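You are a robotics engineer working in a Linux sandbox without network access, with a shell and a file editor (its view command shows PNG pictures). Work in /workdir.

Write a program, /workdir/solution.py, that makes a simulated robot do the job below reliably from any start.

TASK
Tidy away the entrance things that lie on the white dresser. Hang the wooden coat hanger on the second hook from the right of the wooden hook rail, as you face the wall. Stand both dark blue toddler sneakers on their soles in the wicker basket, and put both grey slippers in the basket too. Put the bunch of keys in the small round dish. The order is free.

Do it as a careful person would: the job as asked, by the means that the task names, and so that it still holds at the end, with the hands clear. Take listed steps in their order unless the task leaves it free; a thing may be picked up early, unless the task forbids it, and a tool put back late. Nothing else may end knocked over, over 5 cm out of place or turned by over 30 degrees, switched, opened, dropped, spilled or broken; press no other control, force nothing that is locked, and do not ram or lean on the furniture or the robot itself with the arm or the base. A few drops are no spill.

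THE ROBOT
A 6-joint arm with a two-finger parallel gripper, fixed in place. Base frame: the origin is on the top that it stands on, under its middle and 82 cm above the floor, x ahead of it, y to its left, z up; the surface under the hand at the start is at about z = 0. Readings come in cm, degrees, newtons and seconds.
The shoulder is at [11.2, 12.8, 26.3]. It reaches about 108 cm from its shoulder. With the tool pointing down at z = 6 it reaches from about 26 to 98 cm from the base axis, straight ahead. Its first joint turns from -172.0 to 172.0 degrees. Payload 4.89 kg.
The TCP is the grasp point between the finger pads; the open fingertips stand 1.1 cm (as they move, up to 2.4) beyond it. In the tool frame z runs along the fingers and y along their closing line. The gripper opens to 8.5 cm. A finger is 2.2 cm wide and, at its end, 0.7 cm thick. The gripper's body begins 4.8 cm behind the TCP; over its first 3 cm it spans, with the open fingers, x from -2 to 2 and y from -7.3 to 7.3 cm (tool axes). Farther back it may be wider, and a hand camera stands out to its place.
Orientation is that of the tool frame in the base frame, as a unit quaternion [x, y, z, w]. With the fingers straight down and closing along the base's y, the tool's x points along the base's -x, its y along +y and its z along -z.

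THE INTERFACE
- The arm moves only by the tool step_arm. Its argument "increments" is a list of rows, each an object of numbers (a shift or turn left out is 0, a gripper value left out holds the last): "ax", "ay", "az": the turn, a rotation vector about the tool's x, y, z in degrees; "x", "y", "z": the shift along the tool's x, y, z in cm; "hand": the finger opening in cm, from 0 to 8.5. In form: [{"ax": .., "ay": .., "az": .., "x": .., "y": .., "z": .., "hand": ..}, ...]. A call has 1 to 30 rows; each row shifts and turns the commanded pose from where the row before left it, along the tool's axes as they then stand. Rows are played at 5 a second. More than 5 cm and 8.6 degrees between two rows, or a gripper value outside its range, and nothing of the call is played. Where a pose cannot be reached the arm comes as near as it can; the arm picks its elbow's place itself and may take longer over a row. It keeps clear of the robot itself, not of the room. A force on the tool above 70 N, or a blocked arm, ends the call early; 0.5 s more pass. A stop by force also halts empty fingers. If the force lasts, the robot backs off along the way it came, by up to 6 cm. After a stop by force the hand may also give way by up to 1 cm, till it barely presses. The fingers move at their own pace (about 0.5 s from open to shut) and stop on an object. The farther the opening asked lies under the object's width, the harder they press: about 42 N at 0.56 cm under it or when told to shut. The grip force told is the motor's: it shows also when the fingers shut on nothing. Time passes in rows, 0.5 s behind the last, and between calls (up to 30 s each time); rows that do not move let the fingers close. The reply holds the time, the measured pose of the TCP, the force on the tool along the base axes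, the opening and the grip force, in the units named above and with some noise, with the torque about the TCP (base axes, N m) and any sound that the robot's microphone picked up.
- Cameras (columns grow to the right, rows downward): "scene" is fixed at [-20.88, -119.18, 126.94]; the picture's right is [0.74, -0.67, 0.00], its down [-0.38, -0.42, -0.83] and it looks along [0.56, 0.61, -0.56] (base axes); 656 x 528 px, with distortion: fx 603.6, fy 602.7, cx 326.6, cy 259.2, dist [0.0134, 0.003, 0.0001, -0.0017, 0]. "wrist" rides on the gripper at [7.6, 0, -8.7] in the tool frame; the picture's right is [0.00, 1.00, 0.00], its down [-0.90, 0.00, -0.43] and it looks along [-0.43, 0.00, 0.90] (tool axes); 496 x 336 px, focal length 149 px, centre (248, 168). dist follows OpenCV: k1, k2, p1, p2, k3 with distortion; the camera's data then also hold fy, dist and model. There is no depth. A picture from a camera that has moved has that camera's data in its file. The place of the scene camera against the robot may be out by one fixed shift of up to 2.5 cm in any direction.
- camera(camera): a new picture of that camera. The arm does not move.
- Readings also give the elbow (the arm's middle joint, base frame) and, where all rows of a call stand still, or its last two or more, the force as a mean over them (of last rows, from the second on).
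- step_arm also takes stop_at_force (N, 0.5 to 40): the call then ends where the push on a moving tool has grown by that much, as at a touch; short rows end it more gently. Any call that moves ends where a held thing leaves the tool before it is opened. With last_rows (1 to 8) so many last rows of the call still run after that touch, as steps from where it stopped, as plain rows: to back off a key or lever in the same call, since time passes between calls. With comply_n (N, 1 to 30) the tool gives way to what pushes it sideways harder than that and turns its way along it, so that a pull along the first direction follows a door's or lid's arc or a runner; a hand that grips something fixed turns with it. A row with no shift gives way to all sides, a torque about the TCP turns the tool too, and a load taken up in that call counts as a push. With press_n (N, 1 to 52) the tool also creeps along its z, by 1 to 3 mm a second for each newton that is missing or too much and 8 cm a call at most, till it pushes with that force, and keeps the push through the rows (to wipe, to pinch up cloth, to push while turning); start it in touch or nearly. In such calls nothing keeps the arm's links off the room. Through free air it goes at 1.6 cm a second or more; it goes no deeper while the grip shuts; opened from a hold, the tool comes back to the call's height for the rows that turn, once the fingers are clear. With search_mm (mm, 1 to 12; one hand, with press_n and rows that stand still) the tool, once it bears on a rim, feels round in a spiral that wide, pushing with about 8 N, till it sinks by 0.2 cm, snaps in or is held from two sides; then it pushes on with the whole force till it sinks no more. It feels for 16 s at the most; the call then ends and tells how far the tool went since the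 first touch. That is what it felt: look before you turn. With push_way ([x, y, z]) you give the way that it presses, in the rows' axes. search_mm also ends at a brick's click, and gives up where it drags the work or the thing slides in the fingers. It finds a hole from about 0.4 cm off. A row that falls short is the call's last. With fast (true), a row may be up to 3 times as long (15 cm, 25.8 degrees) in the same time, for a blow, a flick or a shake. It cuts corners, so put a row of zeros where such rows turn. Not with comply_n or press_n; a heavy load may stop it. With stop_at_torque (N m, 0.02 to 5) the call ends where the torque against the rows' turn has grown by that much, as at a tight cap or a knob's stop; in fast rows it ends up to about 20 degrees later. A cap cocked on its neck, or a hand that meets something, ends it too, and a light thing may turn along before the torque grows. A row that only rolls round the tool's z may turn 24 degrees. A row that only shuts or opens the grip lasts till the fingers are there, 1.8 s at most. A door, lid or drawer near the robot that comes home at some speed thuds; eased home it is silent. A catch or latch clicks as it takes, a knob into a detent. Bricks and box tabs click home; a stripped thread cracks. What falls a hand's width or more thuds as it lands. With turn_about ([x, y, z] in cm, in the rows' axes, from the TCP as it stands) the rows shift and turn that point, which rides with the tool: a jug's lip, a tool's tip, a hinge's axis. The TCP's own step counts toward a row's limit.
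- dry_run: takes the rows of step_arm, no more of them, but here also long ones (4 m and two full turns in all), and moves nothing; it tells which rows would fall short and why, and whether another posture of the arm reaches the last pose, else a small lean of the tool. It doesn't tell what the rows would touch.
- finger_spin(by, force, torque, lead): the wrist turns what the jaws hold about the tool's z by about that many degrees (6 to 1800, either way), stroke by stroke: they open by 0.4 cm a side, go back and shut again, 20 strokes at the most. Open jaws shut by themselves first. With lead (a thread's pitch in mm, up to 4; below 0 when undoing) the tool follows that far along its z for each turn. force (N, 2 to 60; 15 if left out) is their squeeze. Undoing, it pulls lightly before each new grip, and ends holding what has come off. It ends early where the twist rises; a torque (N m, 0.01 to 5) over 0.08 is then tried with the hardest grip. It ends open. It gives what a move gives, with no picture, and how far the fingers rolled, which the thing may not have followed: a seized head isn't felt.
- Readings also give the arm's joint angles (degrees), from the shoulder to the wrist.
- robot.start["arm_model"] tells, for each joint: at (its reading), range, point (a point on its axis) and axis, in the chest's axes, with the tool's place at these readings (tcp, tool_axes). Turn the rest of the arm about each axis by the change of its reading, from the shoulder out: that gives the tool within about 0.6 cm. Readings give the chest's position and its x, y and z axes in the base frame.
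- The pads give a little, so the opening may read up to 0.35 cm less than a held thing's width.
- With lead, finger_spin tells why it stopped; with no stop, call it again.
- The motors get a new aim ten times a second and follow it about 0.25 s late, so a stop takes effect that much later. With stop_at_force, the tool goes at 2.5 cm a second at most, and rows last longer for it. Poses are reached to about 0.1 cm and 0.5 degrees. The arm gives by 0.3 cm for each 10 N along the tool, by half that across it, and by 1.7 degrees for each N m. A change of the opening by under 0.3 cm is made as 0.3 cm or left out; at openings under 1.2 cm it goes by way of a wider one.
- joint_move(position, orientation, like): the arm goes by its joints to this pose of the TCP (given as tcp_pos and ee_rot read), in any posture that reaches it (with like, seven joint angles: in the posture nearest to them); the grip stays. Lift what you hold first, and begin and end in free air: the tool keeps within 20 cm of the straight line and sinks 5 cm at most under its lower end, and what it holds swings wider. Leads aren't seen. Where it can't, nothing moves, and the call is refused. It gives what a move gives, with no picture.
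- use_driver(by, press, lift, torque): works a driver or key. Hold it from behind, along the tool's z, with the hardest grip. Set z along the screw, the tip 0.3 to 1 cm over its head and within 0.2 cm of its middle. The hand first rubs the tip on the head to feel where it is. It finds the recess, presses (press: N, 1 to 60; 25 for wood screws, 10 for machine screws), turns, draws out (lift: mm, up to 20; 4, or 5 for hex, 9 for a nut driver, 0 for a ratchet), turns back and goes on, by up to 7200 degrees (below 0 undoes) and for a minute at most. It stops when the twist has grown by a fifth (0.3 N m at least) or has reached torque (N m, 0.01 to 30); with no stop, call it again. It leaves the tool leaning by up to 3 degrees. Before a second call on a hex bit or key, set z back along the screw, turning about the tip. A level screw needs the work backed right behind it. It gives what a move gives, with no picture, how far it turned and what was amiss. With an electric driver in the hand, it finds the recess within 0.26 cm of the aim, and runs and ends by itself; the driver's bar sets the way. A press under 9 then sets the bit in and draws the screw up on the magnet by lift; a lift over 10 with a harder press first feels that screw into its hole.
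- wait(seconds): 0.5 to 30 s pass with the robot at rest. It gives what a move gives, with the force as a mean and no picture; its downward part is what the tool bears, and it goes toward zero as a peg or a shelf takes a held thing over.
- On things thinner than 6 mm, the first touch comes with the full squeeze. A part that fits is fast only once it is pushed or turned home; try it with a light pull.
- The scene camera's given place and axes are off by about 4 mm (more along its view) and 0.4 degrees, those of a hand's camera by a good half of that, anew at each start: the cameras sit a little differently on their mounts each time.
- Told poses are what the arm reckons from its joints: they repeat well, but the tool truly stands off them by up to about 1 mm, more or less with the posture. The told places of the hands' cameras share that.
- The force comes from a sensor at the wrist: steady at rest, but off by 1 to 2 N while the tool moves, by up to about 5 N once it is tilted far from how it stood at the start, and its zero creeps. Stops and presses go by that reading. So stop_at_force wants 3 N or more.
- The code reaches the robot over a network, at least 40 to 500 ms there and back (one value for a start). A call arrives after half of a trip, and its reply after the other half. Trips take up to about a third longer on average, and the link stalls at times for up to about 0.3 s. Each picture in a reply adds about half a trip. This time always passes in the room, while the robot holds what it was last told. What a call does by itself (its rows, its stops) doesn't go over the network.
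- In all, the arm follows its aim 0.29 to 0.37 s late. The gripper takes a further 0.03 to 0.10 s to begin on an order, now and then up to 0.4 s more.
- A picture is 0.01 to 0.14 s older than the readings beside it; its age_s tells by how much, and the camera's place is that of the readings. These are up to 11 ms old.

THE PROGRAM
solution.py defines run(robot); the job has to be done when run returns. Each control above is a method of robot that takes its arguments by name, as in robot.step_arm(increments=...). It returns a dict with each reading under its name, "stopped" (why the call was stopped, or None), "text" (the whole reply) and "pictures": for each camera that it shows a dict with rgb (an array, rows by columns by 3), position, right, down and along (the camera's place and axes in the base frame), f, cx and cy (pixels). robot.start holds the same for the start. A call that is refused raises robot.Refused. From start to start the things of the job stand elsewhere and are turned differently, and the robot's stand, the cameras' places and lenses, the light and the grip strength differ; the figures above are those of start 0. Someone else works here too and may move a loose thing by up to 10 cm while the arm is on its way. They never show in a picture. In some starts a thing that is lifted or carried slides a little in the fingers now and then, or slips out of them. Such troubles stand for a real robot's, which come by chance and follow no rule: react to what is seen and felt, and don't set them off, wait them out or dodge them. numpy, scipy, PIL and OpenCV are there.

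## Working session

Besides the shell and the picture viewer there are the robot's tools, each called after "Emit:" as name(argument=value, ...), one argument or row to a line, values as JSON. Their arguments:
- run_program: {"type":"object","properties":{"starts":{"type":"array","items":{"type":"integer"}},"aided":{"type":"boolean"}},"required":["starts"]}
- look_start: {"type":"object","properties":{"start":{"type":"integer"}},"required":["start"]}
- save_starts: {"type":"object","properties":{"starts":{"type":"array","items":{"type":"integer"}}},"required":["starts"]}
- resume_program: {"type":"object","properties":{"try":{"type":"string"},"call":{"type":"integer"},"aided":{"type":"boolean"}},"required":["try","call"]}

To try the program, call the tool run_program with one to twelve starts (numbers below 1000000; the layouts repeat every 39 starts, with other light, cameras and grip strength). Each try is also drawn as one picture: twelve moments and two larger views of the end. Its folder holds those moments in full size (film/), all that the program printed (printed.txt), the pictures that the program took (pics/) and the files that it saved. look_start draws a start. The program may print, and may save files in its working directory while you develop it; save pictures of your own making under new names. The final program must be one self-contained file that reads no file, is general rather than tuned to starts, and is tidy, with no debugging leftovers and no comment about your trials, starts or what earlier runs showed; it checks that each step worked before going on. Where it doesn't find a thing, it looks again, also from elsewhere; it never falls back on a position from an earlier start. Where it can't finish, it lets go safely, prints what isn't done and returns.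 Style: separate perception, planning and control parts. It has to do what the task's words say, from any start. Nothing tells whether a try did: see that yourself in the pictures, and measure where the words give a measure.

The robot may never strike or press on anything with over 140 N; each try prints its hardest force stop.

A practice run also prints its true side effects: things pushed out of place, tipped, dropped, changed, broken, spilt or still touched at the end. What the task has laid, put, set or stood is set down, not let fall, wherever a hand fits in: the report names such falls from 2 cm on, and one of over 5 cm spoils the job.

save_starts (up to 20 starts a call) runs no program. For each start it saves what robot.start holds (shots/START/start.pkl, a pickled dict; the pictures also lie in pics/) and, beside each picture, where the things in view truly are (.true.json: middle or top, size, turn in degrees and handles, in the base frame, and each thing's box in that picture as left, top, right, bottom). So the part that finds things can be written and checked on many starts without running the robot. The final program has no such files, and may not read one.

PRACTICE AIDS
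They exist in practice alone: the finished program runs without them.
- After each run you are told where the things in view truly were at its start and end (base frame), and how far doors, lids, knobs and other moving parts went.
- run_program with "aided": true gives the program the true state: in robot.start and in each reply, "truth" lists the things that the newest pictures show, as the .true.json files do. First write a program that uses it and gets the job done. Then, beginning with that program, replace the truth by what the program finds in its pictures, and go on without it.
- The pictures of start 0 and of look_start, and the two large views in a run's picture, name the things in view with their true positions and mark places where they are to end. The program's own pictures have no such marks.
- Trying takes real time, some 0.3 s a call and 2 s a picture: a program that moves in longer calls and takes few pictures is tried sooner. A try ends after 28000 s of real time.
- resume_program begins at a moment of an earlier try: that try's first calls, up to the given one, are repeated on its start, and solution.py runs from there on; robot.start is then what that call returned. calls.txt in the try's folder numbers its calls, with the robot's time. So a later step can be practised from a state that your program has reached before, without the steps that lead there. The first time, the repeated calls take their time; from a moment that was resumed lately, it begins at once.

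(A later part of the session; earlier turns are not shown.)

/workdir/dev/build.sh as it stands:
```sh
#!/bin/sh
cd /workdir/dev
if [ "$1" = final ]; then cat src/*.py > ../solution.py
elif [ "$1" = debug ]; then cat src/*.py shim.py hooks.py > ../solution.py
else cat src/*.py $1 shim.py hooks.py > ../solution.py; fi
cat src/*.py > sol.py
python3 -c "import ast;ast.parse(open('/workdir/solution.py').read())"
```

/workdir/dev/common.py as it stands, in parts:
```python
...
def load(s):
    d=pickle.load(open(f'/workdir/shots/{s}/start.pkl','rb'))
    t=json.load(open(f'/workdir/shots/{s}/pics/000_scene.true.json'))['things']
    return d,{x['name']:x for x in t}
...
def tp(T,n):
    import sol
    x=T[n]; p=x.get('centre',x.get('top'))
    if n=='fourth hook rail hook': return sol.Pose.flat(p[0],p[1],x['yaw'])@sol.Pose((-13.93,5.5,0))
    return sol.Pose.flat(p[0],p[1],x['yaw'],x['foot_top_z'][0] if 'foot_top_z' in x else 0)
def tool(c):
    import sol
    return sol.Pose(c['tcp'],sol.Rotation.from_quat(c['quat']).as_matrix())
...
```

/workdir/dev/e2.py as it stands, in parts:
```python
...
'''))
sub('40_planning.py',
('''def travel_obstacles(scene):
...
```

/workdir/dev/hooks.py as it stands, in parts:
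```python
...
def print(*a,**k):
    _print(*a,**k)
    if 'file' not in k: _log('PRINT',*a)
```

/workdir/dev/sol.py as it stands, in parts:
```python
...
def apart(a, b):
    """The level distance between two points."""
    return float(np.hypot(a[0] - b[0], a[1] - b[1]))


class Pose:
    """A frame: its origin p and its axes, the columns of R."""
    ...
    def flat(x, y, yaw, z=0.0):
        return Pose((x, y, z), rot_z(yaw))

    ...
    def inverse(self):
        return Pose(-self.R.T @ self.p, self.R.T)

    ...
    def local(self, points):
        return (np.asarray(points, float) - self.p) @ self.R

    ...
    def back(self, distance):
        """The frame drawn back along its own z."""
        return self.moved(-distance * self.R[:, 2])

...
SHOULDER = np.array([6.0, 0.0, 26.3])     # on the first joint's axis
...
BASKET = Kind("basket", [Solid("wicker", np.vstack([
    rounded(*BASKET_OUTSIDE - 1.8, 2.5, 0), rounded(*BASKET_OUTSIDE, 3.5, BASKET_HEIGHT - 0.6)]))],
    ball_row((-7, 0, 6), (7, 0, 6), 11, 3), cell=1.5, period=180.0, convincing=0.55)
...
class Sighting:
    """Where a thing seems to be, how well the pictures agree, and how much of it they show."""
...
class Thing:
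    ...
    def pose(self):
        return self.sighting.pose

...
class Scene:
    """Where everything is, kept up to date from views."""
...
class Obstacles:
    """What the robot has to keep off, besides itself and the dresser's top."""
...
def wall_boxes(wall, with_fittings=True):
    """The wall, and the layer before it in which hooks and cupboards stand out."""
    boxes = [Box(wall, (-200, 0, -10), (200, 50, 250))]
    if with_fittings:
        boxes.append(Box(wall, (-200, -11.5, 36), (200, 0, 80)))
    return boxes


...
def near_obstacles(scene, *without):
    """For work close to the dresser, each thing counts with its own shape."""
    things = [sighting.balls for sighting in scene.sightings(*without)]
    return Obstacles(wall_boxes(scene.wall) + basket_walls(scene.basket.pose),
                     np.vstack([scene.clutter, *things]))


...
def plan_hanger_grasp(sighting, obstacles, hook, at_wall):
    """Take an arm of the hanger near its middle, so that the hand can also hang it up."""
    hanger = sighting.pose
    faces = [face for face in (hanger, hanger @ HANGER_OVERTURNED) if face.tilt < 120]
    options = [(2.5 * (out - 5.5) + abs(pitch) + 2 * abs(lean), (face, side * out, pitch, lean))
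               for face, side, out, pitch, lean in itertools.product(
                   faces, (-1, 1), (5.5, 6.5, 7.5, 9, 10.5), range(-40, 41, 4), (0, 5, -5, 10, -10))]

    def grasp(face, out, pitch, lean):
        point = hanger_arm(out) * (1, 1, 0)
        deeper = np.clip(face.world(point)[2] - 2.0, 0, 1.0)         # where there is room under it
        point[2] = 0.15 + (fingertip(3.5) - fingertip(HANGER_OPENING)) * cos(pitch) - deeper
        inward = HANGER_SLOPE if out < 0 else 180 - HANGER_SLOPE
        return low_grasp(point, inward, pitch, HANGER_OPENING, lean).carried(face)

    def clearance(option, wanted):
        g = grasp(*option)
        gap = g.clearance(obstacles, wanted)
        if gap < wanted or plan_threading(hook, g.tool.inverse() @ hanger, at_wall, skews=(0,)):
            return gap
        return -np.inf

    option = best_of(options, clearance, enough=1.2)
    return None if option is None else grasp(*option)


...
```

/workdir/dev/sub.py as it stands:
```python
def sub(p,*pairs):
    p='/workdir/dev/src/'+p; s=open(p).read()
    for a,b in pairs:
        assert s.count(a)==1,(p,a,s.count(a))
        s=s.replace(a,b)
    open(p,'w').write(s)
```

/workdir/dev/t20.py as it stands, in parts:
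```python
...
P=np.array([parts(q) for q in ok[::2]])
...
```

```bash
cd /workdir/dev; cat src/50_control.py; sed -n 1,290p src/60_job.py
```

```text
# =============================================================================
# Control: moving the arm and the fingers
# =============================================================================

class Trouble(Exception):
    """A step could not be done as planned."""


class OutOfReach(Trouble):
    """The arm could not get to a pose."""


class Arm:
    """The robot's controls in terms of tool poses."""

    MAX_ROWS = 30
    WARY_FORCE = 20                          # after a bump, it feels its way with this force

    def __init__(self, robot):
        self.robot = robot
        self._read(robot.start)
        self.aim = self.pose                 # the commanded pose
        self.bumps = 0

    def _read(self, reply):
        self.pose = Pose(reply["tcp_pos"], Rotation.from_quat(reply["ee_rot"]).as_matrix())
        self.joints = np.delete(np.array(reply["joint angles"], float), 2)
        self.opening = float(reply["gripper_width"])
        self.squeeze = float(reply["gripper_force"])
        self.force = np.array(reply["contact_force"], float)
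        self.stopped = reply["stopped"] or ""

    def _play(self, poses, opening=None, touch=None):
        """One call through the poses.  True if it ran to its end."""
        rows = []
        for before, after in zip([self.aim, *poses], poses):
            steps = [*before.local(after.p), *before.turn_to(after)]
            rows.append(dict(zip(("x", "y", "z", "ax", "ay", "az"), map(float, steps))))
            if opening is not None:
                rows[-1]["hand"] = float(np.clip(opening, 0, FULL_OPENING))
        options = {"stop_at_force": touch or self.WARY_FORCE} if touch or self.bumps else {}
        try:
            self._read(self.robot.step_arm(increments=rows, **options))
        except self.robot.Refused as refusal:
            raise Trouble(f"a move was refused ({refusal})") from None
        distance, angle = self.pose.gap(poses[-1])
        arrived = not self.stopped and distance < 1.0 and angle < 3.0
        self.aim = poses[-1] if arrived else self.pose
        if "blocked" in self.stopped or ("limit" if touch else "force") in self.stopped:
            self.bumps += 1
            raise Trouble("the arm bumped into something")
        return arrived

    def _follow(self, path, step, opening=None, touch=None):
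        """Follow closely spaced poses, starting and ending gently."""
        gaps = np.array([a.gap(b) for a, b in zip(path, path[1:])])
        marks = np.r_[0, np.cumsum((gaps / (step, min(8.0, 2.5 * step))).max(1) + 1e-9)]
        calls = int(np.ceil(marks[-1] / (self.MAX_ROWS - 3)))
        length = marks[-1] / calls
        count = int(np.ceil(length + 2)) if length > 1 else 1
        pace = np.minimum(1, np.minimum(np.arange(1, count + 1), np.arange(count, 0, -1)) / 3)
        for call in range(calls):
            at = np.interp(length * (call + np.cumsum(pace) / pace.sum()), marks, range(len(path)))
            index = np.minimum(at.astype(int), len(path) - 2)
            poses = [path[i].toward(path[i + 1], a - i) for i, a in zip(index, at)]
            if not self._play(poses, opening, touch):
                return False
        return True

    def straight(self, goal, step=2.0, touch=None, opening=None):
        """Move in a straight line; with touch, stop at that force.  True on arrival."""
        if joints_along(self.aim.line_to(goal, 9), slack=3) is None:
            raise OutOfReach("a straight move leads out of reach")
        return self._follow([self.aim, goal], step, opening, touch)

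    def through(self, poses, step=2.0):
        """Move through closely spaced poses.  True on arrival."""
        return self._follow([self.aim, *poses], step)

    def along(self, route, goal, step=4.0, opening=None):
        """Move through a route of joint angles to the goal.  True on arrival."""
        path = [self.aim]
        for a, b in zip(route, route[1:]):
            path += map(tool_at, np.linspace(a, b, 2 + int(np.abs(b - a).max() / 2))[1:])
        path[-1] = goal
        return self._follow(path, step, opening)

    def fingers(self, opening):
        return self._play([self.aim] * 2, opening)

    def release(self, opening):
        """Open the fingers; if one is underneath, it stays where it is."""
        across = self.aim.R[:, 1] * np.sign(self.aim.R[2, 1])
        if across[2] > sin(40):
            self._play([self.aim.moved(across * (opening - self.opening) / 2)] * 2, opening)
        if not self.fingers(opening):
            self.fingers(opening)

    def pinch_flat(self, tool):
        """Shut on something thin, with the fingertips gliding over the dresser."""
        self.straight(tool.moved(-UP), step=0.5, touch=4)
        tips, opening = self.pose.back(-fingertip(self.opening)).moved(0.02 * UP), self.opening
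        while opening > 4.5 and self.squeeze < 6:
            opening -= 0.45
            self._play([tips.back(fingertip(opening))] * 2, opening)
        self.fingers(self.opening - 0.6)

    def holds(self):
        return self.opening > 0.8 and self.squeeze > 4

    def rest(self, seconds):
        self._read(self.robot.wait(seconds=seconds))

    def picture(self):
        return self.robot.camera(camera="wrist")["pictures"]["wrist"]



# =============================================================================
# The job: look, plan, act and check, step by step
# =============================================================================

ROUNDS, TRIES = 4, 3                         # rounds over all things, tries for each in a round
BUMPS = 4                                    # in all


class Unsafe(Exception):
    """It would not be safe to go on."""


@dataclass
class Load:
    """What the hand holds: its pose in the tool frame, and where the tool took it."""
    thing: Thing
    hold: Pose
    grasp: Grasp
    free_opening: float

    def __post_init__(self):
        self.first_hold = self.hold

    @property
    def kind(self):
        return self.thing.sighting.kind

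    @property
    def balls(self):
        return placed(self.kind.balls, self.hold)


class Tidier:
    """Does the job with an arm, in a scene."""

    def __init__(self, robot):
        self.arm, self.scene = Arm(robot), Scene()
        self.load = None
        self.way_out = []                    # the poses that lead the hand back into free air

    # ---- Moving ---------------------------------------------------------------

    @property
    def obstacles(self):
        return travel_obstacles(self.scene, self.load and self.load.thing)

    def check_load(self):
        if self.load and not self.arm.holds():
            thing, self.load = self.load.thing, None
            thing.expect_at(Pose((*self.arm.pose.p[:2], 0), thing.pose.R))
            thing.handled = True
            raise Trouble(f"the {thing.name} slipped out of the fingers")

    def move(self, goal, **how):
        """Go to a pose in a straight line.  True on arrival."""
        arrived = self.arm.straight(goal, **how)
        self.check_load()
        return arrived

    def withdraw(self):
        """Take the way out, also past a stop as the fingers come off something."""
        while self.way_out:
            with suppress(OutOfReach):
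                if not self.move(self.way_out[0]):
                    self.move(self.way_out[0])
            del self.way_out[0]

    def travel(self, goal, opening=None):
        """Go to a pose by a route through free air."""
        arm = self.arm
        self.withdraw()
        for _ in range(3):
            target = joints_for(goal, slack=3)
            route = None if target is None else plan_route(
                arm.joints, target, self.obstacles, max(arm.opening, opening or 0),
                self.load and self.load.balls)
            if route is None:
                raise OutOfReach("no clear route")
            arrived = arm.along(route, goal, opening=opening)
            self.check_load()
            if arrived:
                return
        raise OutOfReach("the arm did not arrive")

    # ---- Looking --------------------------------------------------------------

    def view(self, picture=None, past_load=False):
        arm = self.arm
        balls = robot_balls(arm.joints, arm.pose, arm.opening)
        if past_load and self.load:
            balls = np.vstack([balls, placed(self.load.balls, arm.pose)])
        return View(picture or arm.picture(), balls)

    def look(self, target, toward, distance, wide=False):
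        """A view of a target from about that distance, and direction in the wall's frame."""
        axes = self.scene.wall.R
        for further in (0, 6, 14):
            pose = plan_look(np.asarray(target, float), axes @ toward, distance + further,
                             self.obstacles, self.arm.joints, axes[:, 0] if wide else None)
            with suppress(OutOfReach):
                if pose is not None:
                    self.travel(pose, None if self.load else FULL_OPENING)
                    break
        return self.view(past_load=True)

    def look_into_basket(self):
        views = [self.look(self.scene.basket.pose.p, -UP, 44 if self.load else 35, wide=True)]
        self.scene.follow_basket(views)
        return views

    def find_basket(self):
        """Look about from the start pose, which is high above everything."""
        home, views = self.arm.joints, [self.view(self.arm.robot.start["pictures"]["wrist"])]
        for swing in (0, 50, -50, 100, -100):
            for roll in (-70, 70):
                with suppress(OutOfReach):
                    self.travel(tool_at(np.clip(home + (swing, 0, 0, 0, 0, roll), *JOINT_RANGE.T)))
                    views.append(self.view())
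            for basket in search(BASKET, views, around(SHOULDER, 110)):
                if basket.convincing():
                    if basket.pose.local(SHOULDER)[1] > 0:
                        basket.pose = basket.pose @ Pose(R=rot_z(180))
                    self.scene.basket.sighting = basket
                    return
        raise Trouble("the basket was not found")

    def find_wall(self):
        """Find the rail on the wall behind the basket, and measure the hook from close by."""
        scene = self.scene
        scene.wall = scene.basket.pose @ RAIL_FROM_BASKET
        for along in (0, -25, 25):
            views = [self.look(scene.wall.world((along, -2, 65)), (0, 1, -0.25), 38, wide=True)]
            rail = find_rail(views, scene.wall @ Pose((along, 0, 0)))
            if rail.convincing():
                break
        else:
            raise Trouble("the hook rail was not found")
        scene.wall = rail.pose
        self.measure_hook(views, (-0.5 * np.sign(scene.hook.local(SHOULDER)[0]),))

    def measure_hook(self, views, slants):
        scene = self.scene
        views = views + [self.look(scene.hook.world((0, -4, 65)), (slant, 1, -0.1), 26, wide=True)
                         for slant in slants]
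        scene.wall = measure_wall(views, scene.wall)

    def survey(self, shift=0.0):
        """Look all over the dresser."""
        spots = (-10, -58), (18, -60), (46, -58), (46, -28), (18, -28), (-10, -30)
        self.scene.take_stock([self.look(self.scene.wall.world((x + shift, y, 0)), -UP, 42, wide=True)
                               for x, y in spots])

    def find(self, thing):
        """Look for a thing: where it was, also from the sides, and then everywhere."""
        if thing.sighting:
            views = []
            for toward in (-UP, (0.4, 0.2, -1), (-0.4, 0.2, -1)):
                views.append(self.look((*thing.pose.p[:2], 0), toward, 32))
                if self.scene.follow(thing, views, reach=26):
                    return
            if not thing.handled:
                self.scene.mirages.append(thing.sighting)
        thing.sighting = None
        for shift in (-8, 8):
            self.survey(shift)
            if thing.sighting:
                return
        raise Trouble(f"the {thing.name} was not found")

    def see_load(self, view):
        """Measure how the load sits in the fingers."""
        load, tool = self.load, self.arm.pose
        if load.kind is HANGER:
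            seen = see_held_hanger(view, tool, load.first_hold)
        else:
            seen = see_held_shoe(load.kind.squashed(load.hold.R[1], self.arm.opening),
                                 view, tool, load.hold)
        if seen.convincing(0.8):
            load.hold = tool.inverse() @ seen.pose

    # ---- Picking up and letting go ----------------------------------------------

    def reach_for(self, thing, plan):
        """Bring the fingers close to a thing, following it if it is moved.  Gives the grasp."""
        for _ in range(5):
            planned_at, grasp = thing.pose, plan(thing.sighting, near_obstacles(self.scene, thing))
            if grasp is None:
                raise Trouble(f"no way to take the {thing.name}")
            self.travel(grasp.hover, grasp.opening)
            found = self.scene.follow(thing, [self.view()])
            if found and np.less(planned_at.gap(thing.pose), (1.0, 8)).all():
                self.way_out = [grasp.hover]
                self.move(grasp.carried(thing.pose @ planned_at.inverse()).near)
                if self.scene.confirm(thing, self.view()):
                    self.way_out = [self.arm.aim, grasp.hover]
                    return grasp.carried(thing.pose @ planned_at.inverse())
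                self.withdraw()
                found = self.scene.follow(thing, [self.view()])
            if not found:
                self.find(thing)
        raise Trouble(f"the {thing.name} did not stay in place")

    def pick(self, thing, plan):
        """Take a thing between the fingers and lift it."""
        grasp = self.reach_for(thing, plan)
        self.move(grasp.tool, step=1.0, touch=5)
        if self.arm.pose.gap(grasp.tool)[0] > 0.7 or not self.scene.confirm(thing, self.view()):
            raise Trouble(f"the fingers did not get round the {thing.name}")
        self.arm.fingers(1.0)
        self.lift(thing, grasp, max(self.arm.opening + 1.1, 5.4), BASKET_HEIGHT + 2.5)
        self.see_load(self.view())

    def lift(self, thing, grasp, free_opening, height):
        tool = self.arm.pose
        if not self.arm.holds():
            self.arm.fingers(grasp.opening)
            raise Trouble(f"the fingers missed the {thing.name}")
        hold = tool.inverse() @ thing.pose
        if thing in self.scene.shoes and thing.pose.tilt < 20:
            hold.p[1] -= hold.world(3 * UP)[1]                   # the fingers have centred it
        self.load = Load(thing, hold, grasp, min(free_opening, FULL_OPENING))
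        rise = tool.moved((height - thing.sighting.floor) * UP)
        obstacles = near_obstacles(self.scene, thing)
        if obstacles.clearance_along(rise.line_to(tool), self.arm.opening) > -0.3:
            self.way_out = [rise]
        else:
            self.way_out = [tool.moved(UP), grasp.near.moved(UP), grasp.hover]
        self.withdraw()
        thing.expect_at(self.arm.pose @ hold)

    def set_down(self, drop, below, firmly):
        """Lower the load till it touches, let go and draw the hand back.

        If it touches early, it is pushed on firmly, which levels it if it hangs askew.
        """
        def short():
            return self.arm.pose.p[2] - drop.tool.p[2]

        self.way_out = [drop.hover]
        self.move(drop.tool.moved(-below * UP), step=0.6, touch=6)
        if 1.0 < short() < 6:
            self.move(drop.tool, step=0.5, touch=firmly)
        if short() > 3.0:
            raise Trouble(f"something is in the way of the {self.load.thing.name}")
        load = self.load
        self.let_go()
        if load.kind.soft_width:
            self.shake_off(load)
        self.withdraw()

    def shake_off(self, load, rise=4.5):
        """A soft thing may cling to a pad; a new grip that opens slowly frees it."""
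        low = self.arm.aim
        if len(self.way_out) > 1:                                # the hand leaves sideways
            return
        for _ in range(3):
            self.move(low.moved(rise * UP))
            if not came_along(load.thing.sighting, self.view(), rise):
                return
            self.move(low.moved(-0.5 * UP), step=0.6, touch=6)
            for opening in (1.0, 3.2, 3.6, 4.0, 4.4, load.free_opening):
                self.arm.fingers(opening)

    def let_go(self):
        load, self.load = self.load, None
        load.thing.expect_at(self.arm.pose @ load.hold)
        load.thing.handled = True
        self.arm.release(load.free_opening)
        if abs(self.arm.pose.R[2, 1]) > sin(40):                 # a finger is under the thing
            self.way_out.insert(0, self.arm.pose.back(6))

    def put_back(self):
        """Lay the load down where it was taken."""
        grasp = self.load.grasp
        balls = placed(self.load.balls, grasp.hover)
        above = grasp.hover.moved(max(BASKET_HEIGHT + 2 - (balls[:, 2] - balls[:, 3]).min(), 0) * UP)
        if apart(self.arm.aim.p, grasp.tool.p) > 6:
            self.travel(above)
        self.way_out = [grasp.near, grasp.hover]
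        if self.move(grasp.near, touch=7):
            self.move(grasp.tool.moved(-0.3 * UP), step=0.6, touch=6)
        self.let_go()

    def put_down(self):
        """Lay the load down right under the hand."""
        self.way_out = [self.arm.aim]
        self.move(Pose((*self.arm.aim.p[:2], 2), self.arm.aim.R), touch=7)
        self.let_go()
```

```bash
cd /workdir/dev; sed -n 290,530p src/60_job.py; cat shim.py hooks.py sel.sh summ.py
```

```text
        self.let_go()

    # ---- The shoes ----------------------------------------------------------------

    def stow_shoe(self, shoe):
        scene = self.scene
        self.pick(shoe, plan_shoe_grasp)

        def plan():
            return plan_shoe_in_basket(self.load, self.arm.pose, scene.basket.pose,
                                       near_obstacles(scene, shoe))

        drop = plan()
        for turn in range(4):
            if drop is None:
                break
            self.travel(drop.hover)
            picture = self.arm.picture()
            self.see_load(self.view(picture))
            if turn == 0 and not scene.confirm_basket(self.view(picture, past_load=True)):
                self.look_into_basket()
            drop = plan()
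            if drop and np.less(drop.hover.gap(self.arm.pose), (2.5, 15)).all():
                self.move(drop.hover)
                self.set_down(drop, below=1.8, firmly=10)
                return
        self.stand_aside()

    def stand_aside(self):
        """Stand the held shoe on a free part of the dresser, to take it anew."""
        thing = self.load.thing
        drop = plan_shoe_aside(self.load, self.arm.pose, self.scene.wall,
                               near_obstacles(self.scene, thing))
        if drop is None:
            raise Trouble(f"no place for the {thing.name}")
        self.travel(drop.hover)
        self.set_down(drop, below=1.8, firmly=10)

    def check_shoe(self, shoe):
        scene, views = self.scene, self.look_into_basket()
        if not (shoe.sighting and scene.in_basket(shoe.sighting)
                and scene.follow(shoe, views, reach=8) and scene.is_stowed(shoe)):
            for other in scene.shoes:        # they may have been pushed about
                if other is not shoe and other.sighting and scene.in_basket(other.sighting):
                    scene.follow(other, views, reach=8)
            self.find(shoe)
        return scene.is_stowed(shoe)

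    # ---- The hanger -----------------------------------------------------------------

    def hang_hanger(self, hanger):
        if hanger.handled:                   # a try has failed, so make sure of the hook
            self.measure_hook([], (-0.6, 0, 0.6))
        hook, at_wall = self.scene.hook, Obstacles(wall_boxes(self.scene.wall, with_fittings=False))
        self.pick(hanger, partial(plan_hanger_grasp, hook=hook, at_wall=at_wall))
        self.load.free_opening = HANGER_OPENING
        if self.load.first_hold.gap(self.load.hold)[1] > 30 and not hanger.handled:
            raise Trouble("the hanger has sagged in the fingers")
        if not any(self.thread_hanger(hook, at_wall) for _ in range(TRIES)):
            raise Trouble("the hanger's loop did not come to rest on the hook")
        self.way_out = [self.arm.pose.back(4), self.arm.pose.back(12)]
        self.let_go()
        self.withdraw()

    def thread_hanger(self, hook, at_wall):
        """Lead the hanger's loop over the hook and lower it.  True if the hook bears it."""
        def plan():
            found = plan_threading(hook, self.load.hold, at_wall)
            if found is None:
                raise Trouble("the hanger sits too crookedly in the fingers")
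            return found

        for stage in (0, 1):
            self.travel(plan()[stage])
            self.see_load(self.view())
        path = plan()[1:]
        for index, pose in enumerate([*path, path[-1].moved(-1.8 * UP)]):
            how = {"step": 1.0} if index < 2 else {"step": 0.4, "touch": 4}
            if not self.move(pose, **how):
                return self.arm.pose.gap(path[-1])[0] < 1.9
            self.way_out.insert(0, pose)
        return False

    def check_hanger(self, hanger):
        hook = self.scene.hook
        for slant in (0, 0.5, -0.5) if hanger.handled else ():
            view = self.look(hook.world((0, -4, 58)), (slant, 1, -0.15), 30, wide=True)
            hanging = find_hanging([view], hook)
            if hanging:
                hanger.sighting = hanging
                return True
        if not (hanger.handled and hanger.sighting and self.find_fallen_hanger(hanger)):
            self.find(hanger)
        return False

    def find_fallen_hanger(self, hanger):
        """It may stand or lean on something, so look from high up and from several sides."""
        scene = self.scene
        x, y, _ = scene.wall.local(hanger.pose.p)
        place = Pose(scene.wall.world((x, min(y, -16), 0)))
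        hanger.expect_at(place)
        scene.keep_out = [Box(place, (-28, -28, 0), (28, 28, 33))]
        views = [self.look(place.world(10 * UP), toward, 40, wide=True)
                 for toward in ((0, 0.2, -1), (0.5, 0.3, -1), (0, 0.9, -1), (-0.5, 0.3, -1))]
        scene.keep_out = []
        scene.follow_basket(views)
        if not scene.follow(hanger, views, reach=36):
            hanger.sighting = None
        return hanger.sighting is not None

    # ---- The keys -------------------------------------------------------------------

    def put_keys_in_dish(self, keys):
        dish = self.scene.dish
        self.find(dish)
        self.pick_keys(keys)
        self.carry_keys(stop_short=9)
        self.scene.follow(dish, [self.view(past_load=True)])
        self.set_down(self.carry_keys(), below=0, firmly=4)

    def carry_keys(self, stop_short=0.0):
        """Carry the keys toward the dish.  Gives their drop."""
        scene, load = self.scene, self.load
        obstacles = near_obstacles(scene, scene.keys, scene.dish)
        drop = plan_keys_drop(scene.dish.pose, load, self.arm.aim, obstacles)
        if drop is None:
            raise Trouble("no way to the dish")
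        path = plan_keys_carry(load, self.arm.aim, drop, obstacles)
        if path is None:
            self.way_out = [Pose((*self.arm.aim.p[:2], drop.hover.p[2]), self.arm.aim.R)]
            self.travel(drop.hover)
        else:
            ahead = [pose for pose in path[1:] if apart(pose.p, drop.tool.p) >= stop_short]
            self.arm.through([path[0], *ahead])
            self.check_load()
        return drop

    def pick_keys(self, keys):
        """Draw the keys into reach if need be, pinch them and lift them."""
        for _ in range(5):
            grasp = self.reach_for(keys, partial(plan_keys_grasp, wall=self.scene.wall))
            self.move(grasp.tool.moved(1.5 * UP), step=1.0, touch=5)
            if not self.scene.confirm(keys, self.view()):
                self.find(keys)
            elif grasp.slide is not None:
                self.slide_keys(keys, grasp)
            else:
                self.arm.pinch_flat(grasp.tool)
                self.lift(keys, grasp, self.arm.opening + 0.9, DISH_HEIGHT)
                return
        raise Trouble("the keys could not be brought into reach")

    def slide_keys(self, keys, grasp):
        self.move(grasp.tool.moved(-0.8 * UP), step=0.5, touch=4)
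        pressed = self.arm.pose.moved(-0.25 * UP)
        self.move(pressed)
        self.move(pressed.moved(grasp.slide), step=1.0)
        self.way_out = [self.arm.pose.moved(2 * UP), grasp.hover.moved(grasp.slide)]
        self.withdraw()
        keys.expect_at(keys.pose.moved(grasp.slide))
        if not self.scene.follow(keys, [self.view()], reach=np.linalg.norm(grasp.slide) + 6):
            self.find(keys)

    def check_keys(self, keys):
        scene = self.scene
        if keys.handled and scene.dish.sighting:
            for toward in (-UP, (-0.4, 0.2, -1)):
                views = [self.look(scene.dish.pose.p, toward, 20)]
                scene.follow(scene.dish, views)
                if scene.keys_are_in_dish(views):
                    return True
        self.find(keys)
        return False

    # ---- The whole ------------------------------------------------------------------

    @contextmanager
    def recovering(self):
        """After trouble, go on with the hand empty and in free air."""
        try:
            yield
        except Trouble as trouble:
            print(f"Trouble: {trouble}.")
            self.recover()

    def recover(self):
        for unload in (self.put_back, self.put_back, self.put_down):
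            with suppress(Trouble):
                self.check_load()
                if self.load:
                    unload()
        with suppress(Trouble):
            self.withdraw()
        if self.load or self.arm.bumps >= BUMPS:
            raise Unsafe
        self.arm.rest(1.0)

    def work_on(self, thing, step, check):
        """Do a step and check it, a few times if need be, as long as the thing is found."""
        for _ in range(TRIES):
            if thing.sighting:
                with self.recovering():
                    step(thing)
            self.inspect(thing, check)
            if thing.done or thing.sighting is None:
                return

    def inspect(self, thing, check):
        thing.done = False
        with self.recovering():
            thing.done = check(thing)

    def tidy(self):
        scene = self.scene
        chores = [*[(shoe, self.stow_shoe, self.check_shoe) for shoe in scene.shoes],
                  (scene.hanger, self.hang_hanger, self.check_hanger),
                  (scene.keys, self.put_keys_in_dish, self.check_keys)]
        self.find_basket()
        self.find_wall()
        self.survey()
        for _ in range(ROUNDS):
            scene.mirages.clear()
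            for thing, step, check in chores:
                if not thing.done:
                    self.work_on(thing, step, check)
            for thing, _, check in reversed(chores):
                self.inspect(thing, check)
            if all(thing.done for thing, _, _ in chores):
                return


def run(robot):
    tidier = Tidier(robot)
    with suppress(Unsafe), tidier.recovering():
        tidier.tidy()
    scene = tidier.scene
    left = [thing.name for thing in scene.loose if not thing.done and thing is not scene.dish]
    print("Not done: " + ", ".join(left) + "." if left else "Everything is tidied away.")


# ---------------- practice only ----------------
import pickle as _pickle, sys as _sys
_SHOTS=[]; _TRUTH={}; _TAG=['']; _LOG=open('log.txt','w'); _N=[0]
def _log(*a): print('[%d]'%_N[0],*a,file=_LOG); _LOG.flush()
def _where(k=2):
    fr=_sys._getframe(k); names=[]
    while fr is not None and len(names)<9:
        if fr.f_code.co_name[0] not in '_<' and fr.f_code.co_name not in('picture','view','run'): names.append(fr.f_code.co_name)
        fr=fr.f_back
    return '<'.join(names[:4])
class _Spy:
    def __init__(s,r): s.r=r; s.start=r.start; s.Refused=r.Refused; s.last=r.start; s._keep(r.start,'start')
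    def _keep(s,r,tag):
        if 'tcp_pos' in r: s.last=r
        for x in r.get('truth') or []: _TRUTH[x['name']]=x
        for cam,c in (r.get('pictures') or {}).items():
            l=s.last; c=dict(c); c['rgb']=cv2.imencode('.png',c['rgb'])[1]
            c.update(cam=cam,tag=tag,truth=r.get('truth'),tcp=l['tcp_pos'],quat=l['ee_rot'],width=l['gripper_width'],call=_N[0]); _SHOTS.append(c)
    def __getattr__(s,name):
        f=getattr(s.r,name)
        def g(**k):
            _N[0]+=1; r=f(**k); w=_where()
            s._keep(r,'%d %s'%(_N[0],_TAG[0] or w))
            if r.get('stopped'): _log('STOP',r['stopped'][:90],w,np.round(r['tcp_pos'],1),np.round(r['contact_force'],1),np.round(r['joint angles']).astype(int))
            for l in r['text'].split('\n'):
                if name!='dry_run' and ('sound' in l or 'heard' in l or 'short' in l): _log(l[:150],w)
            return r
        return g
_run=run
def run(robot):
    try: _run(_Spy(robot))
    finally: _pickle.dump(_SHOTS,open('shots.pkl','wb'))
import time as _time
_NAMES={'sneaker':['left toddler sneaker','right toddler sneaker'],'slipper':['left kids slipper','right kids slipper'],'keys':['bunch of keys'],'dish':['key dish'],'hanger':['wooden hanger'],'basket':['basket'],'rail':['fourth hook rail hook']}
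def _err(s):
    if s is None: return 'None'
    out='%s %.2f seen %.1f at %s yaw %.0f tilt %.0f'%(s.kind.name,s.score,s.seen,s.pose.p.round(1),s.pose.yaw,s.pose.tilt)
    T=[_TRUTH[n] for n in _NAMES[s.kind.name] if n in _TRUTH]
    if T:
        mid={'sneaker':(0,0,3.6),'slipper':(0,0,2.2),'keys':(0,0,.35),'hanger':(0,0,.7),'rail':(13.93,-5.5,66.8)}.get(s.kind.name,(0,0,.8)); m=s.pose.world(mid)
        x=min(T,key=lambda x:np.linalg.norm(np.array(x.get('centre',x.get('top')))-m)); e=m-x.get('centre',x.get('top'))
        out+=' | err %s %.0f ttilt %s'%(e.round(1),wrap(s.pose.yaw-x['yaw']) if s.kind.name!='dish' else 0,x.get('tilt'))
    return out
def _hook(name,fmt):
    f=globals()[name]
    def g(*a,**k):
        t=_time.process_time(); r=f(*a,**k); w=_where(); m=fmt(r,w,*a)
        if m: _log(name,m,'(%.1fs)'%(_time.process_time()-t),w)
        return r
    globals()[name]=g
def _tool(p):
    q=joints_for(p); return '%s q %s'%(p.p.round(1),None if q is None else q.round().astype(int))
_hook('refine',lambda r,w,*a: None if w.startswith(('search<','best<see_held','fit<','best<measure','best<find_rail')) else _err(r))
for _n in ('see_held_hanger','see_held_shoe'): _hook(_n,lambda r,w,*a:_err(r))
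_hook('measure_wall',lambda r,w,*a:_err(Sighting(RAIL,r,1,1)))
_hook('search',lambda r,w,*a: '; '.join([_err(s) for s in r[:1]]+['%.2f@%.0f,%.0f'%(s.score,*s.pose.p[:2]) for s in r[1:4]]))
_hook('find_rail',lambda r,w,*a:_err(r))
_hook('find_clutter',lambda r,w,*a:(np.save('clutter%d.npy'%_N[0],r),len(r))[1])
for _n in ('plan_shoe_grasp','plan_shoe_drop','plan_hanger_grasp','plan_keys_pinch','plan_keys_slide','plan_keys_drop'):
    _hook(_n,lambda r,w,*a: None if 'room' in w else 'None' if r is None else _tool(r.tool)+' tilt %.0f open %s slide %s'%(180-r.tool.tilt,getattr(r,'opening',''),getattr(r,'slide','')))
_hook('plan_route',lambda r,w,*a:'None %s %s'%(a[0].round(),a[1].round()) if r is None else None)
_print=print
def print(*a,**k):
    _print(*a,**k)
    if 'file' not in k: _log('PRINT',*a)
#!/bin/bash
awk -v a=$2 -v b=$3 '{n=substr($1,2)+0; if(n>=a&&n<=b)print}' /workdir/runs/$1/log.txt | sed -E 's/ seen / s/; s/\([0-9.]+s\) //; s/ +/ /g; s/stopped in row [0-9]+: the force on the tool changed by as much as was asked; the commanded p[a-z]*/touch/; s/best_sighting</bs</; s/<work_on.*//; s/ open slide//; s/ slide None//' | grep -E "${4:-.}" | grep -vE "${5:-^$}" | cut -c1-${6:-160}
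import sys,re,glob,collections,numpy as np
for pat in sys.argv[1:]:
  G=collections.defaultdict(list)
  for d in sorted(glob.glob(f'/workdir/runs/{pat}*/')):
    name=d.split('/')[-2][4:]; out=[]
    for l in open(d+'log.txt'):
        n=l.split()[0]
        if 'PRINT' in l and 'Everything' not in l: out.append(n+l.split('PRINT')[1].strip()[:70])
        elif 'STOP' in l:
            m=re.search(r'(\w+<\S+) (\[.*)',l); w=m.group(1)
            if not any(k in w for k in('set_down','pinch_flat','slide_keys')) or 'changed by' not in l: out.append(n+'STOP '+l.split(':')[1][:25]+' '+w[-36:]+m.group(2))
        elif 'sound' in l or 'heard' in l or 'short' in l or ('None' in l.split('|')[0] and 'plan_' in l and 'pinch' not in l and 'slide None' not in l): out.append(l.strip()[:110])
        m=re.match(r'\[\d+\] (refine|search|find_rail) (\w+) ([-\d.]+) seen ([\d.]+).*err \[(.*)\] (-?\d+) .*s\) (\S+)',l)
        if m:
            e=np.array(m.group(5).split(),float); w='<'.join(m.group(7).split('<')[:3]) 
            G[m.group(2),m.group(1)[0]+':'+w].append((float(m.group(3)),np.linalg.norm(e[:2]),abs(e[2]),name+n))
    print(name,'; '.join(out))
  if len(sys.argv)==2:
   for k,v in sorted(G.items()):
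    ok=[x for x in v if x[1]<3.5] or v
    lo=min(ok); w=max(ok,key=lambda x:x[1])
    print('%-8s%-46s n%3d/%3d sc %.2f(%s) med %.2f  err med %.1f max %.1f(%s) z %.1f'%(k[0],k[1][:45],len(ok),len(v),lo[0],lo[3][5:],np.median([x[0] for x in ok]),np.median([x[1] for x in ok]),w[1],w[3][5:],max(x[2] for x in ok)))
```

```bash
cd /workdir/dev; cat common.py; ls; ls ../shots | tr '\n' ' '; cat x_grip.py; cat t36.py t37.py
```

```text
import pickle, json, numpy as np, cv2
def load(s):
    d=pickle.load(open(f'/workdir/shots/{s}/start.pkl','rb'))
    t=json.load(open(f'/workdir/shots/{s}/pics/000_scene.true.json'))['things']
    return d,{x['name']:x for x in t}
def save(name,rgb):
    cv2.imwrite(f'/workdir/out/{name}.png',np.ascontiguousarray(rgb[...,::-1]) if rgb.ndim==3 else rgb)
def grid(ims,n):
    h=max(i.shape[0] for i in ims); w=max(i.shape[1] for i in ims)
    rows=(len(ims)+n-1)//n
    G=np.zeros((rows*h,n*w,3),np.uint8)
    for k,i in enumerate(ims):
        if i.ndim==2: i=np.dstack([i]*3)
        G[k//n*h:k//n*h+i.shape[0],k%n*w:k%n*w+i.shape[1]]=i
    return G
def label(im,t):
    im=np.ascontiguousarray(im).copy()
    cv2.putText(im,str(t),(4,18),cv2.FONT_HERSHEY_SIMPLEX,0.6,(255,255,0),2); return im
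def proj(c,P):
    P=np.asarray(P,float)-c['position']; z=P@c['along']; x=P@c['right']/z; y=P@c['down']/z
    if 'dist' in c:
        k1,k2,p1,p2,k3=c['dist']; r=x*x+y*y; g=1+k1*r+k2*r*r+k3*r**3
        x,y=x*g+2*p1*x*y+p2*(r+2*x*x),y*g+p1*(r+2*y*y)+2*p2*x*y
    return np.stack([c['cx']+c['f']*x,c['cy']+c.get('fy',c['f'])*y],-1),z
def ray(c,u,v):
    d=np.array(c['along'])+np.array(c['right'])*(u-c['cx'])/c['f']+np.array(c['down'])*(v-c['cy'])/c['f']; return d/np.linalg.norm(d)
def tri(obs):
    A=np.zeros((3,3)); b=np.zeros(3)
    for c,u,v in obs:
        d=ray(c,u,v); M=np.eye(3)-np.outer(d,d); A+=M; b+=M@c['position']
    p=np.linalg.solve(A,b); return p,[round(float(np.linalg.norm(np.cross(p-c['position'],ray(c,u,v)))),2) for c,u,v in obs]
def ortho(c,o,a,b,ar,br,res,ticks=None):
    A,B=np.meshgrid(np.arange(ar[0],ar[1],res),np.arange(br[1],br[0],-res))
    uv,z=proj(c,o+A[...,None]*a+B[...,None]*b); uv[z<=0]=-99
    im=cv2.remap(c['rgb'],(uv[...,0]-.5).astype(np.float32),(uv[...,1]-.5).astype(np.float32),cv2.INTER_CUBIC)
    if ticks:
        ov=im.copy()
        for t in np.arange(np.ceil(ar[0]/ticks)*ticks,ar[1],ticks):
            x=int(round((t-ar[0])/res)); cv2.line(ov,(x,0),(x,im.shape[0]),(0,255,255),1); cv2.putText(im,'%g'%t,(x+2,12),0,.4,(255,255,0),1)
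        for t in np.arange(np.ceil(br[0]/ticks)*ticks,br[1],ticks):
            y=int(round((br[1]-t)/res)); cv2.line(ov,(0,y),(im.shape[1],y),(0,255,255),1); cv2.putText(im,'%g'%t,(2,y-2),0,.4,(255,255,0),1)
        im=cv2.addWeighted(im,.8,ov,.2,0)
    return im
import glob
def pics(run,cam='wrist'):
    out=[]
    for f in sorted(glob.glob(f'/workdir/runs/{run}/pics/*_{cam}.json')):
        c={k:(np.array(v) if isinstance(v,list) else v) for k,v in json.load(open(f)).items()}
        c['rgb']=cv2.imread(f[:-5]+'.png')[...,::-1].copy(); c['file']=f; out.append(c)
    return out
gam=lambda im,g=.6:(255*(im/255.)**g).astype(np.uint8)
def shots(run):
    S=pickle.load(open(f'/workdir/runs/{run}/shots.pkl','rb'))
    for c in S:
        if c['rgb'].ndim!=3: c['rgb']=cv2.imdecode(c['rgb'],1)
        c['T']={x['name']:x for x in c['truth'] or []}
    import sol
    cam=lambda c: sol.Pose(c['position'],np.c_[c['right'],c['down'],c['along']])
    W=[c for c in S if c['cam']=='wrist']; rel=cam(W[0]).inverse()@tool(W[0])
    for c in W:
        if c['tcp'] is None:
            t=cam(c)@rel; c['tcp']=t.p; c['quat']=sol.Rotation.from_matrix(t.R).as_quat(); g=c['tag']
            c['width']=(7.2 if ('kids' in g or 'todd' in g) and g.split()[1] in('hover','low','down') else 4.2 if g.split()[1] in('shut','lift','over','set','done') else 8.5)
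    return S
RUNS=['007_start0','007_start1','007_start3','008_start2','008_start7','008_start17','008_start19','008_start26','008_start34']
def tp(T,n):
    import sol
    x=T[n]; p=x.get('centre',x.get('top'))
    if n=='fourth hook rail hook': return sol.Pose.flat(p[0],p[1],x['yaw'])@sol.Pose((-13.93,5.5,0))
    return sol.Pose.flat(p[0],p[1],x['yaw'],x['foot_top_z'][0] if 'foot_top_z' in x else 0)
def tool(c):
    import sol
    return sol.Pose(c['tcp'],sol.Rotation.from_quat(c['quat']).as_matrix())
def view(c):
    import sol
    if 'V' not in c:
        t=tool(c); q=sol.joints_for(t,10)
        c['V']=sol.View(c,sol.robot_balls(q,t,c['width']))
    return c['V']
def overlay(c,items,k=4,pad=14,box=None,g=.8):
    import sol
    V=view(c); pts=[]
    for kind,pose,col in items:
        for p in sol.probes_of(kind,V,pose):
            if p.outward is not None: pts+=[(uv,col) for uv in V.project(pose.world(p.points[p.weights>0]))]
    a=np.array([p for p,_ in pts])
    if box is None: lo=np.clip(a.min(0)-pad,0,(480,320)).astype(int); hi=np.clip(a.max(0)+pad,lo+10,(496,336)).astype(int)
    else: lo,hi=np.array(box[:2]),np.array(box[2:])
    if k>20: k=k/max(hi-lo)
    im=gam(c['rgb'],g).copy(); im[V.free==0,0]=np.maximum(im[V.free==0,0],70)
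    im=cv2.resize(im[lo[1]:hi[1],lo[0]:hi[0]],None,fx=k,fy=k,interpolation=cv2.INTER_CUBIC)
    for p,col in pts: cv2.circle(im,tuple(((p+.5-lo)*k*16).astype(int).tolist()),22,col,-1,cv2.LINE_AA,4)
    return im
build.sh
cal.py
common.py
e1.py
e2.py
e3.py
e4.py
e5.py
e6.py
e7.py
ed1.py
ed2.py
ed3.py
ed4.py
ed5.py
fallen.pkl
falls.py
held.pkl
held2.pkl
hooks.py
lib0.py
sel.sh
sheet.py
shim.py
sol.py
src
src_v1
src_v2
src_v3
sub.py
summ.py
t1.py
t10.py
t11.py
t12.py
t13.py
t2.py
t20.py
t21.py
t22.py
t23.py
t24.py
t25.py
t26.py
t27.py
t3.py
t30.py
t31.py
t32.py
t33.py
t34.py
t35.py
t36.py
t37.py
t4.py
t5.py
t6.py
t7.py
t8.py
thread.py
tune.py
x_drop.py
x_dry.py
x_fall.py
x_grip.py
x_stick.py
x_tip.py
0 1 10 11 12 13 14 15 16 17 18 19 2 20 21 22 23 24 25 26 27 28 29 3 30 31 32 33 34 35 36 37 38 4 5 6 7 8 9 

# ---------------- practice only: which grip holds the hanger ----------------
_SETS=[(1,6.5,0,0),(1,7.5,0,0),(1,9,0,0),(1,7.5,12,0),(1,7.5,20,0),(1,7.5,20,.3),(1,6.5,20,.3),(1,5.5,20,.3),(1,6.5,-15,.1),(1,5.5,-15,.1),(1,4.5,0,.1),(1,2.2,0,.1),(-1,7,0,.1),(-1,2.2,0,.1)]
def _tidy(s):
    h=s.scene.hanger
    s.travel(Pose((55,-25,40),tool_axes(0)),8.5); s.view()
    T=_TRUTH; x=T['basket']; s.scene.basket.sighting=Sighting(BASKET,Pose.flat(*x['top'][:2],x['yaw']),1,1)
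    s.scene.wall=s.scene.basket.pose@RAIL_FROM_BASKET
    for side,out,pitch,deep in _SETS:
        x=T['wooden hanger']; P=Pose.flat(*x['centre'][:2],x['yaw']); h.sighting=Sighting(HANGER,P,1,1)
        slope=HANGER_SLOPE if out>4 else 16; op=6.3 if out>4 else 7.2
        point=hanger_arm(side*out)*(1,1,0) if out>4 else np.array([side*1.9,0.35,0])
        point[2]=0.15+(fingertip(3.5)-fingertip(op))*cos(pitch)-deep
        g=low_grasp(point,slope if side<0 else 180-slope,pitch,op).carried(P)
        if joints_along([g.hover,g.tool]) is None: print(side,out,pitch,'unreachable'); continue
        s.travel(g.hover,op); s.move(g.near); s.move(g.tool,step=1,touch=8); s.arm.fingers(1.0); w=s.arm.opening; f=s.arm.force[2]
        s.move(g.tool.moved(15*UP)); s.arm.rest(1); s.view(); x=T['wooden hanger']
        print(side,out,pitch,deep,'w %.2f %.2f sq %.0f fz %.0f'%(w,s.arm.opening,s.arm.squeeze,f),'tilt',x['tilt'])
        s.move(g.tool.moved(.3*UP),step=1); s.arm.fingers(op); s.move(g.near); s.move(g.hover); s.view()
Tidier.tidy=_tidy
import sys,glob,pickle,time
from common import *
from sol import *
G=[]
for d in sorted(sum([glob.glob(f'/workdir/runs/{p}*') for p in sys.argv[1:]],[])):
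    run=d.split('/')[-1]; S=[c for c in shots(run) if c['cam']=='wrist']; T={}; grp=[]; last=None
    for c in S:
        T.update(c['T'])
        if 'look<find_fallen' in c['tag']:
            grp.append(c)
            if len(grp)==4:
                h=T['wooden hanger']
                if last is None or np.abs(np.subtract(h['centre'],last)).max()>.5:
                    for g in grp: g.pop('truth',None)
                    G.append(dict(run=run,views=grp,h=h,wall=tp(T,'fourth hook rail hook'),basket=tp(T,'basket')))
                last=h['centre']; grp=[]
pickle.dump(G,open('fallen.pkl','wb'))
ims=[]
for g in G:
    c=g['views'][2]; uv,_=proj(c,g['h']['centre']); x,y=np.clip(uv,(110,90),(386,246)).astype(int)
    ims.append(label(cv2.resize(gam(c['rgb'],.8)[y-90:y+90,x-110:x+110],None,fx=1.8,fy=1.8),'%s %d t%d z%.0f'%(g['run'][1:3]+g['run'][9:],c['call'],g['h']['tilt'],g['h']['centre'][2])))
save('a',grid(ims,5))
import sys,pickle,time
from common import *
from sol import *
import sol
from multiprocessing import Pool
G=pickle.load(open('fallen.pkl','rb'))
def job(i):
    g=G[i]; V=[view(c) for c in g['views']]; h=g['h']
    t0=time.time(); F=sorted(search_fallen_hanger(V,around(np.add(h['centre'],(6,-5,0)),36)),key=lambda s:-s.score)
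    def e(s):
        err=np.linalg.norm(s.pose.world((0,0,.7))-h['centre'])
        return '%.2f e%.1f y%d t%d'%(s.score,err,wrap(s.pose.yaw-h['yaw']),s.pose.tilt-h['tilt'])
    return '%s %d t%d z%d | %s %.1fs'%(g['run'],g['views'][2]['call'],h['tilt'],h['centre'][2],' | '.join(map(e,F[:3])),time.time()-t0)
if __name__=='__main__':
    with Pool(2) as P: print('\n'.join(P.map(job,range(len(G)))))
```

```bash
cd /workdir/dev; cp -r src src_v4; cat sub.py; cat > t40.py <<'E'
import sys,time
from common import *
from sol import *
import sol
from multiprocessing import Pool
def scene_of(s):
    d,T=load(s); sc=Scene()
    sc.wall=tp(T,'fourth hook rail hook'); x=T['basket']
    sc.basket.sighting=Sighting(BASKET,Pose.flat(*x['top'][:2],x['yaw']),1,1)
    for th,n in ((sc.hanger,'wooden hanger'),(sc.keys,'bunch of keys'),(sc.dish,'key dish')):
        x=T[n]; p=x.get('centre',x.get('top')); th.sighting=Sighting(th.kinds[0],Pose.flat(p[0],p[1],x['yaw']),1,1)
    return sc
def job(s):
    sc=scene_of(s); at_wall=Obstacles(wall_boxes(sc.wall,with_fittings=False)); t=time.time()
    g=plan_hanger_grasp(sc.hanger.sighting,near_obstacles(sc,sc.hanger),sc.hook,at_wall)
    h=sc.wall.inverse()@sc.hanger.pose
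    if g is None: return '%d None'%s
    l=sc.hanger.pose.local(g.tool.back(-2).p)
    return '%2d hanger %s yaw %4.0f r %.0f robot %s | out %.1f tilt %.0f pitch %.0f  %.1fs'%(s,h.p[:2].round(),h.yaw,apart(sc.hanger.pose.p,SHOULDER),sc.wall.local(SHOULDER)[:2].round(),l[0],180-g.tool.tilt,np.degrees(np.arcsin(g.tool.R[2,0])),time.time()-t)
if __name__=='__main__':
    with Pool(2) as P: print('\n'.join(P.map(job,range(39))))
E
python3 - <<'E'
from sub import sub
sub('40_planning.py',("""    options = [(2.5 * (out - 5.5) + abs(pitch) + 2 * abs(lean), (face, side * out, pitch, lean))
               for face, side, out, pitch, lean in itertools.product(
                   faces, (-1, 1), (5.5, 6.5, 7.5, 9, 10.5), range(-40, 41, 4), (0, 5, -5, 10, -10))]
""","""    options = [(4 * (out - 6.5) + abs(pitch) + 2 * abs(lean), (face, side * out, pitch, lean))
               for face, side, out, pitch, lean in itertools.product(
                   faces, (-1, 1), (6.5, 7.5, 9, 10.5), range(-40, 41, 4), (0, 5, -5, 10, -10))]
"""))
E
./build.sh debug; python3 t40.py
```

```text
def sub(p,*pairs):
    p='/workdir/dev/src/'+p; s=open(p).read()
    for a,b in pairs:
        assert s.count(a)==1,(p,a,s.count(a))
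        s=s.replace(a,b)
    open(p,'w').write(s)multiprocessing.pool.RemoteTraceback: 
"""
Traceback (most recent call last):
  File "/workdir/dev/t40.py", line 14, in job
    sc=scene_of(s); at_wall=Obstacles(wall_boxes(sc.wall,with_fittings=False)); t=time.time()
  File "/workdir/dev/t40.py", line 8, in scene_of
    sc.wall=tp(T,'fourth hook rail hook'); x=T['basket']
                                             ~^^^^^^^^^^
KeyError: 'basket'
"""

The above exception was the direct cause of the following exception:

Traceback (most recent call last):
  File "/workdir/dev/t40.py", line 21, in <module>
    with Pool(2) as P: print('\n'.join(P.map(job,range(39))))
                                       ~~~~~^^^^^^^^^^^^^^^
KeyError: 'basket'
```

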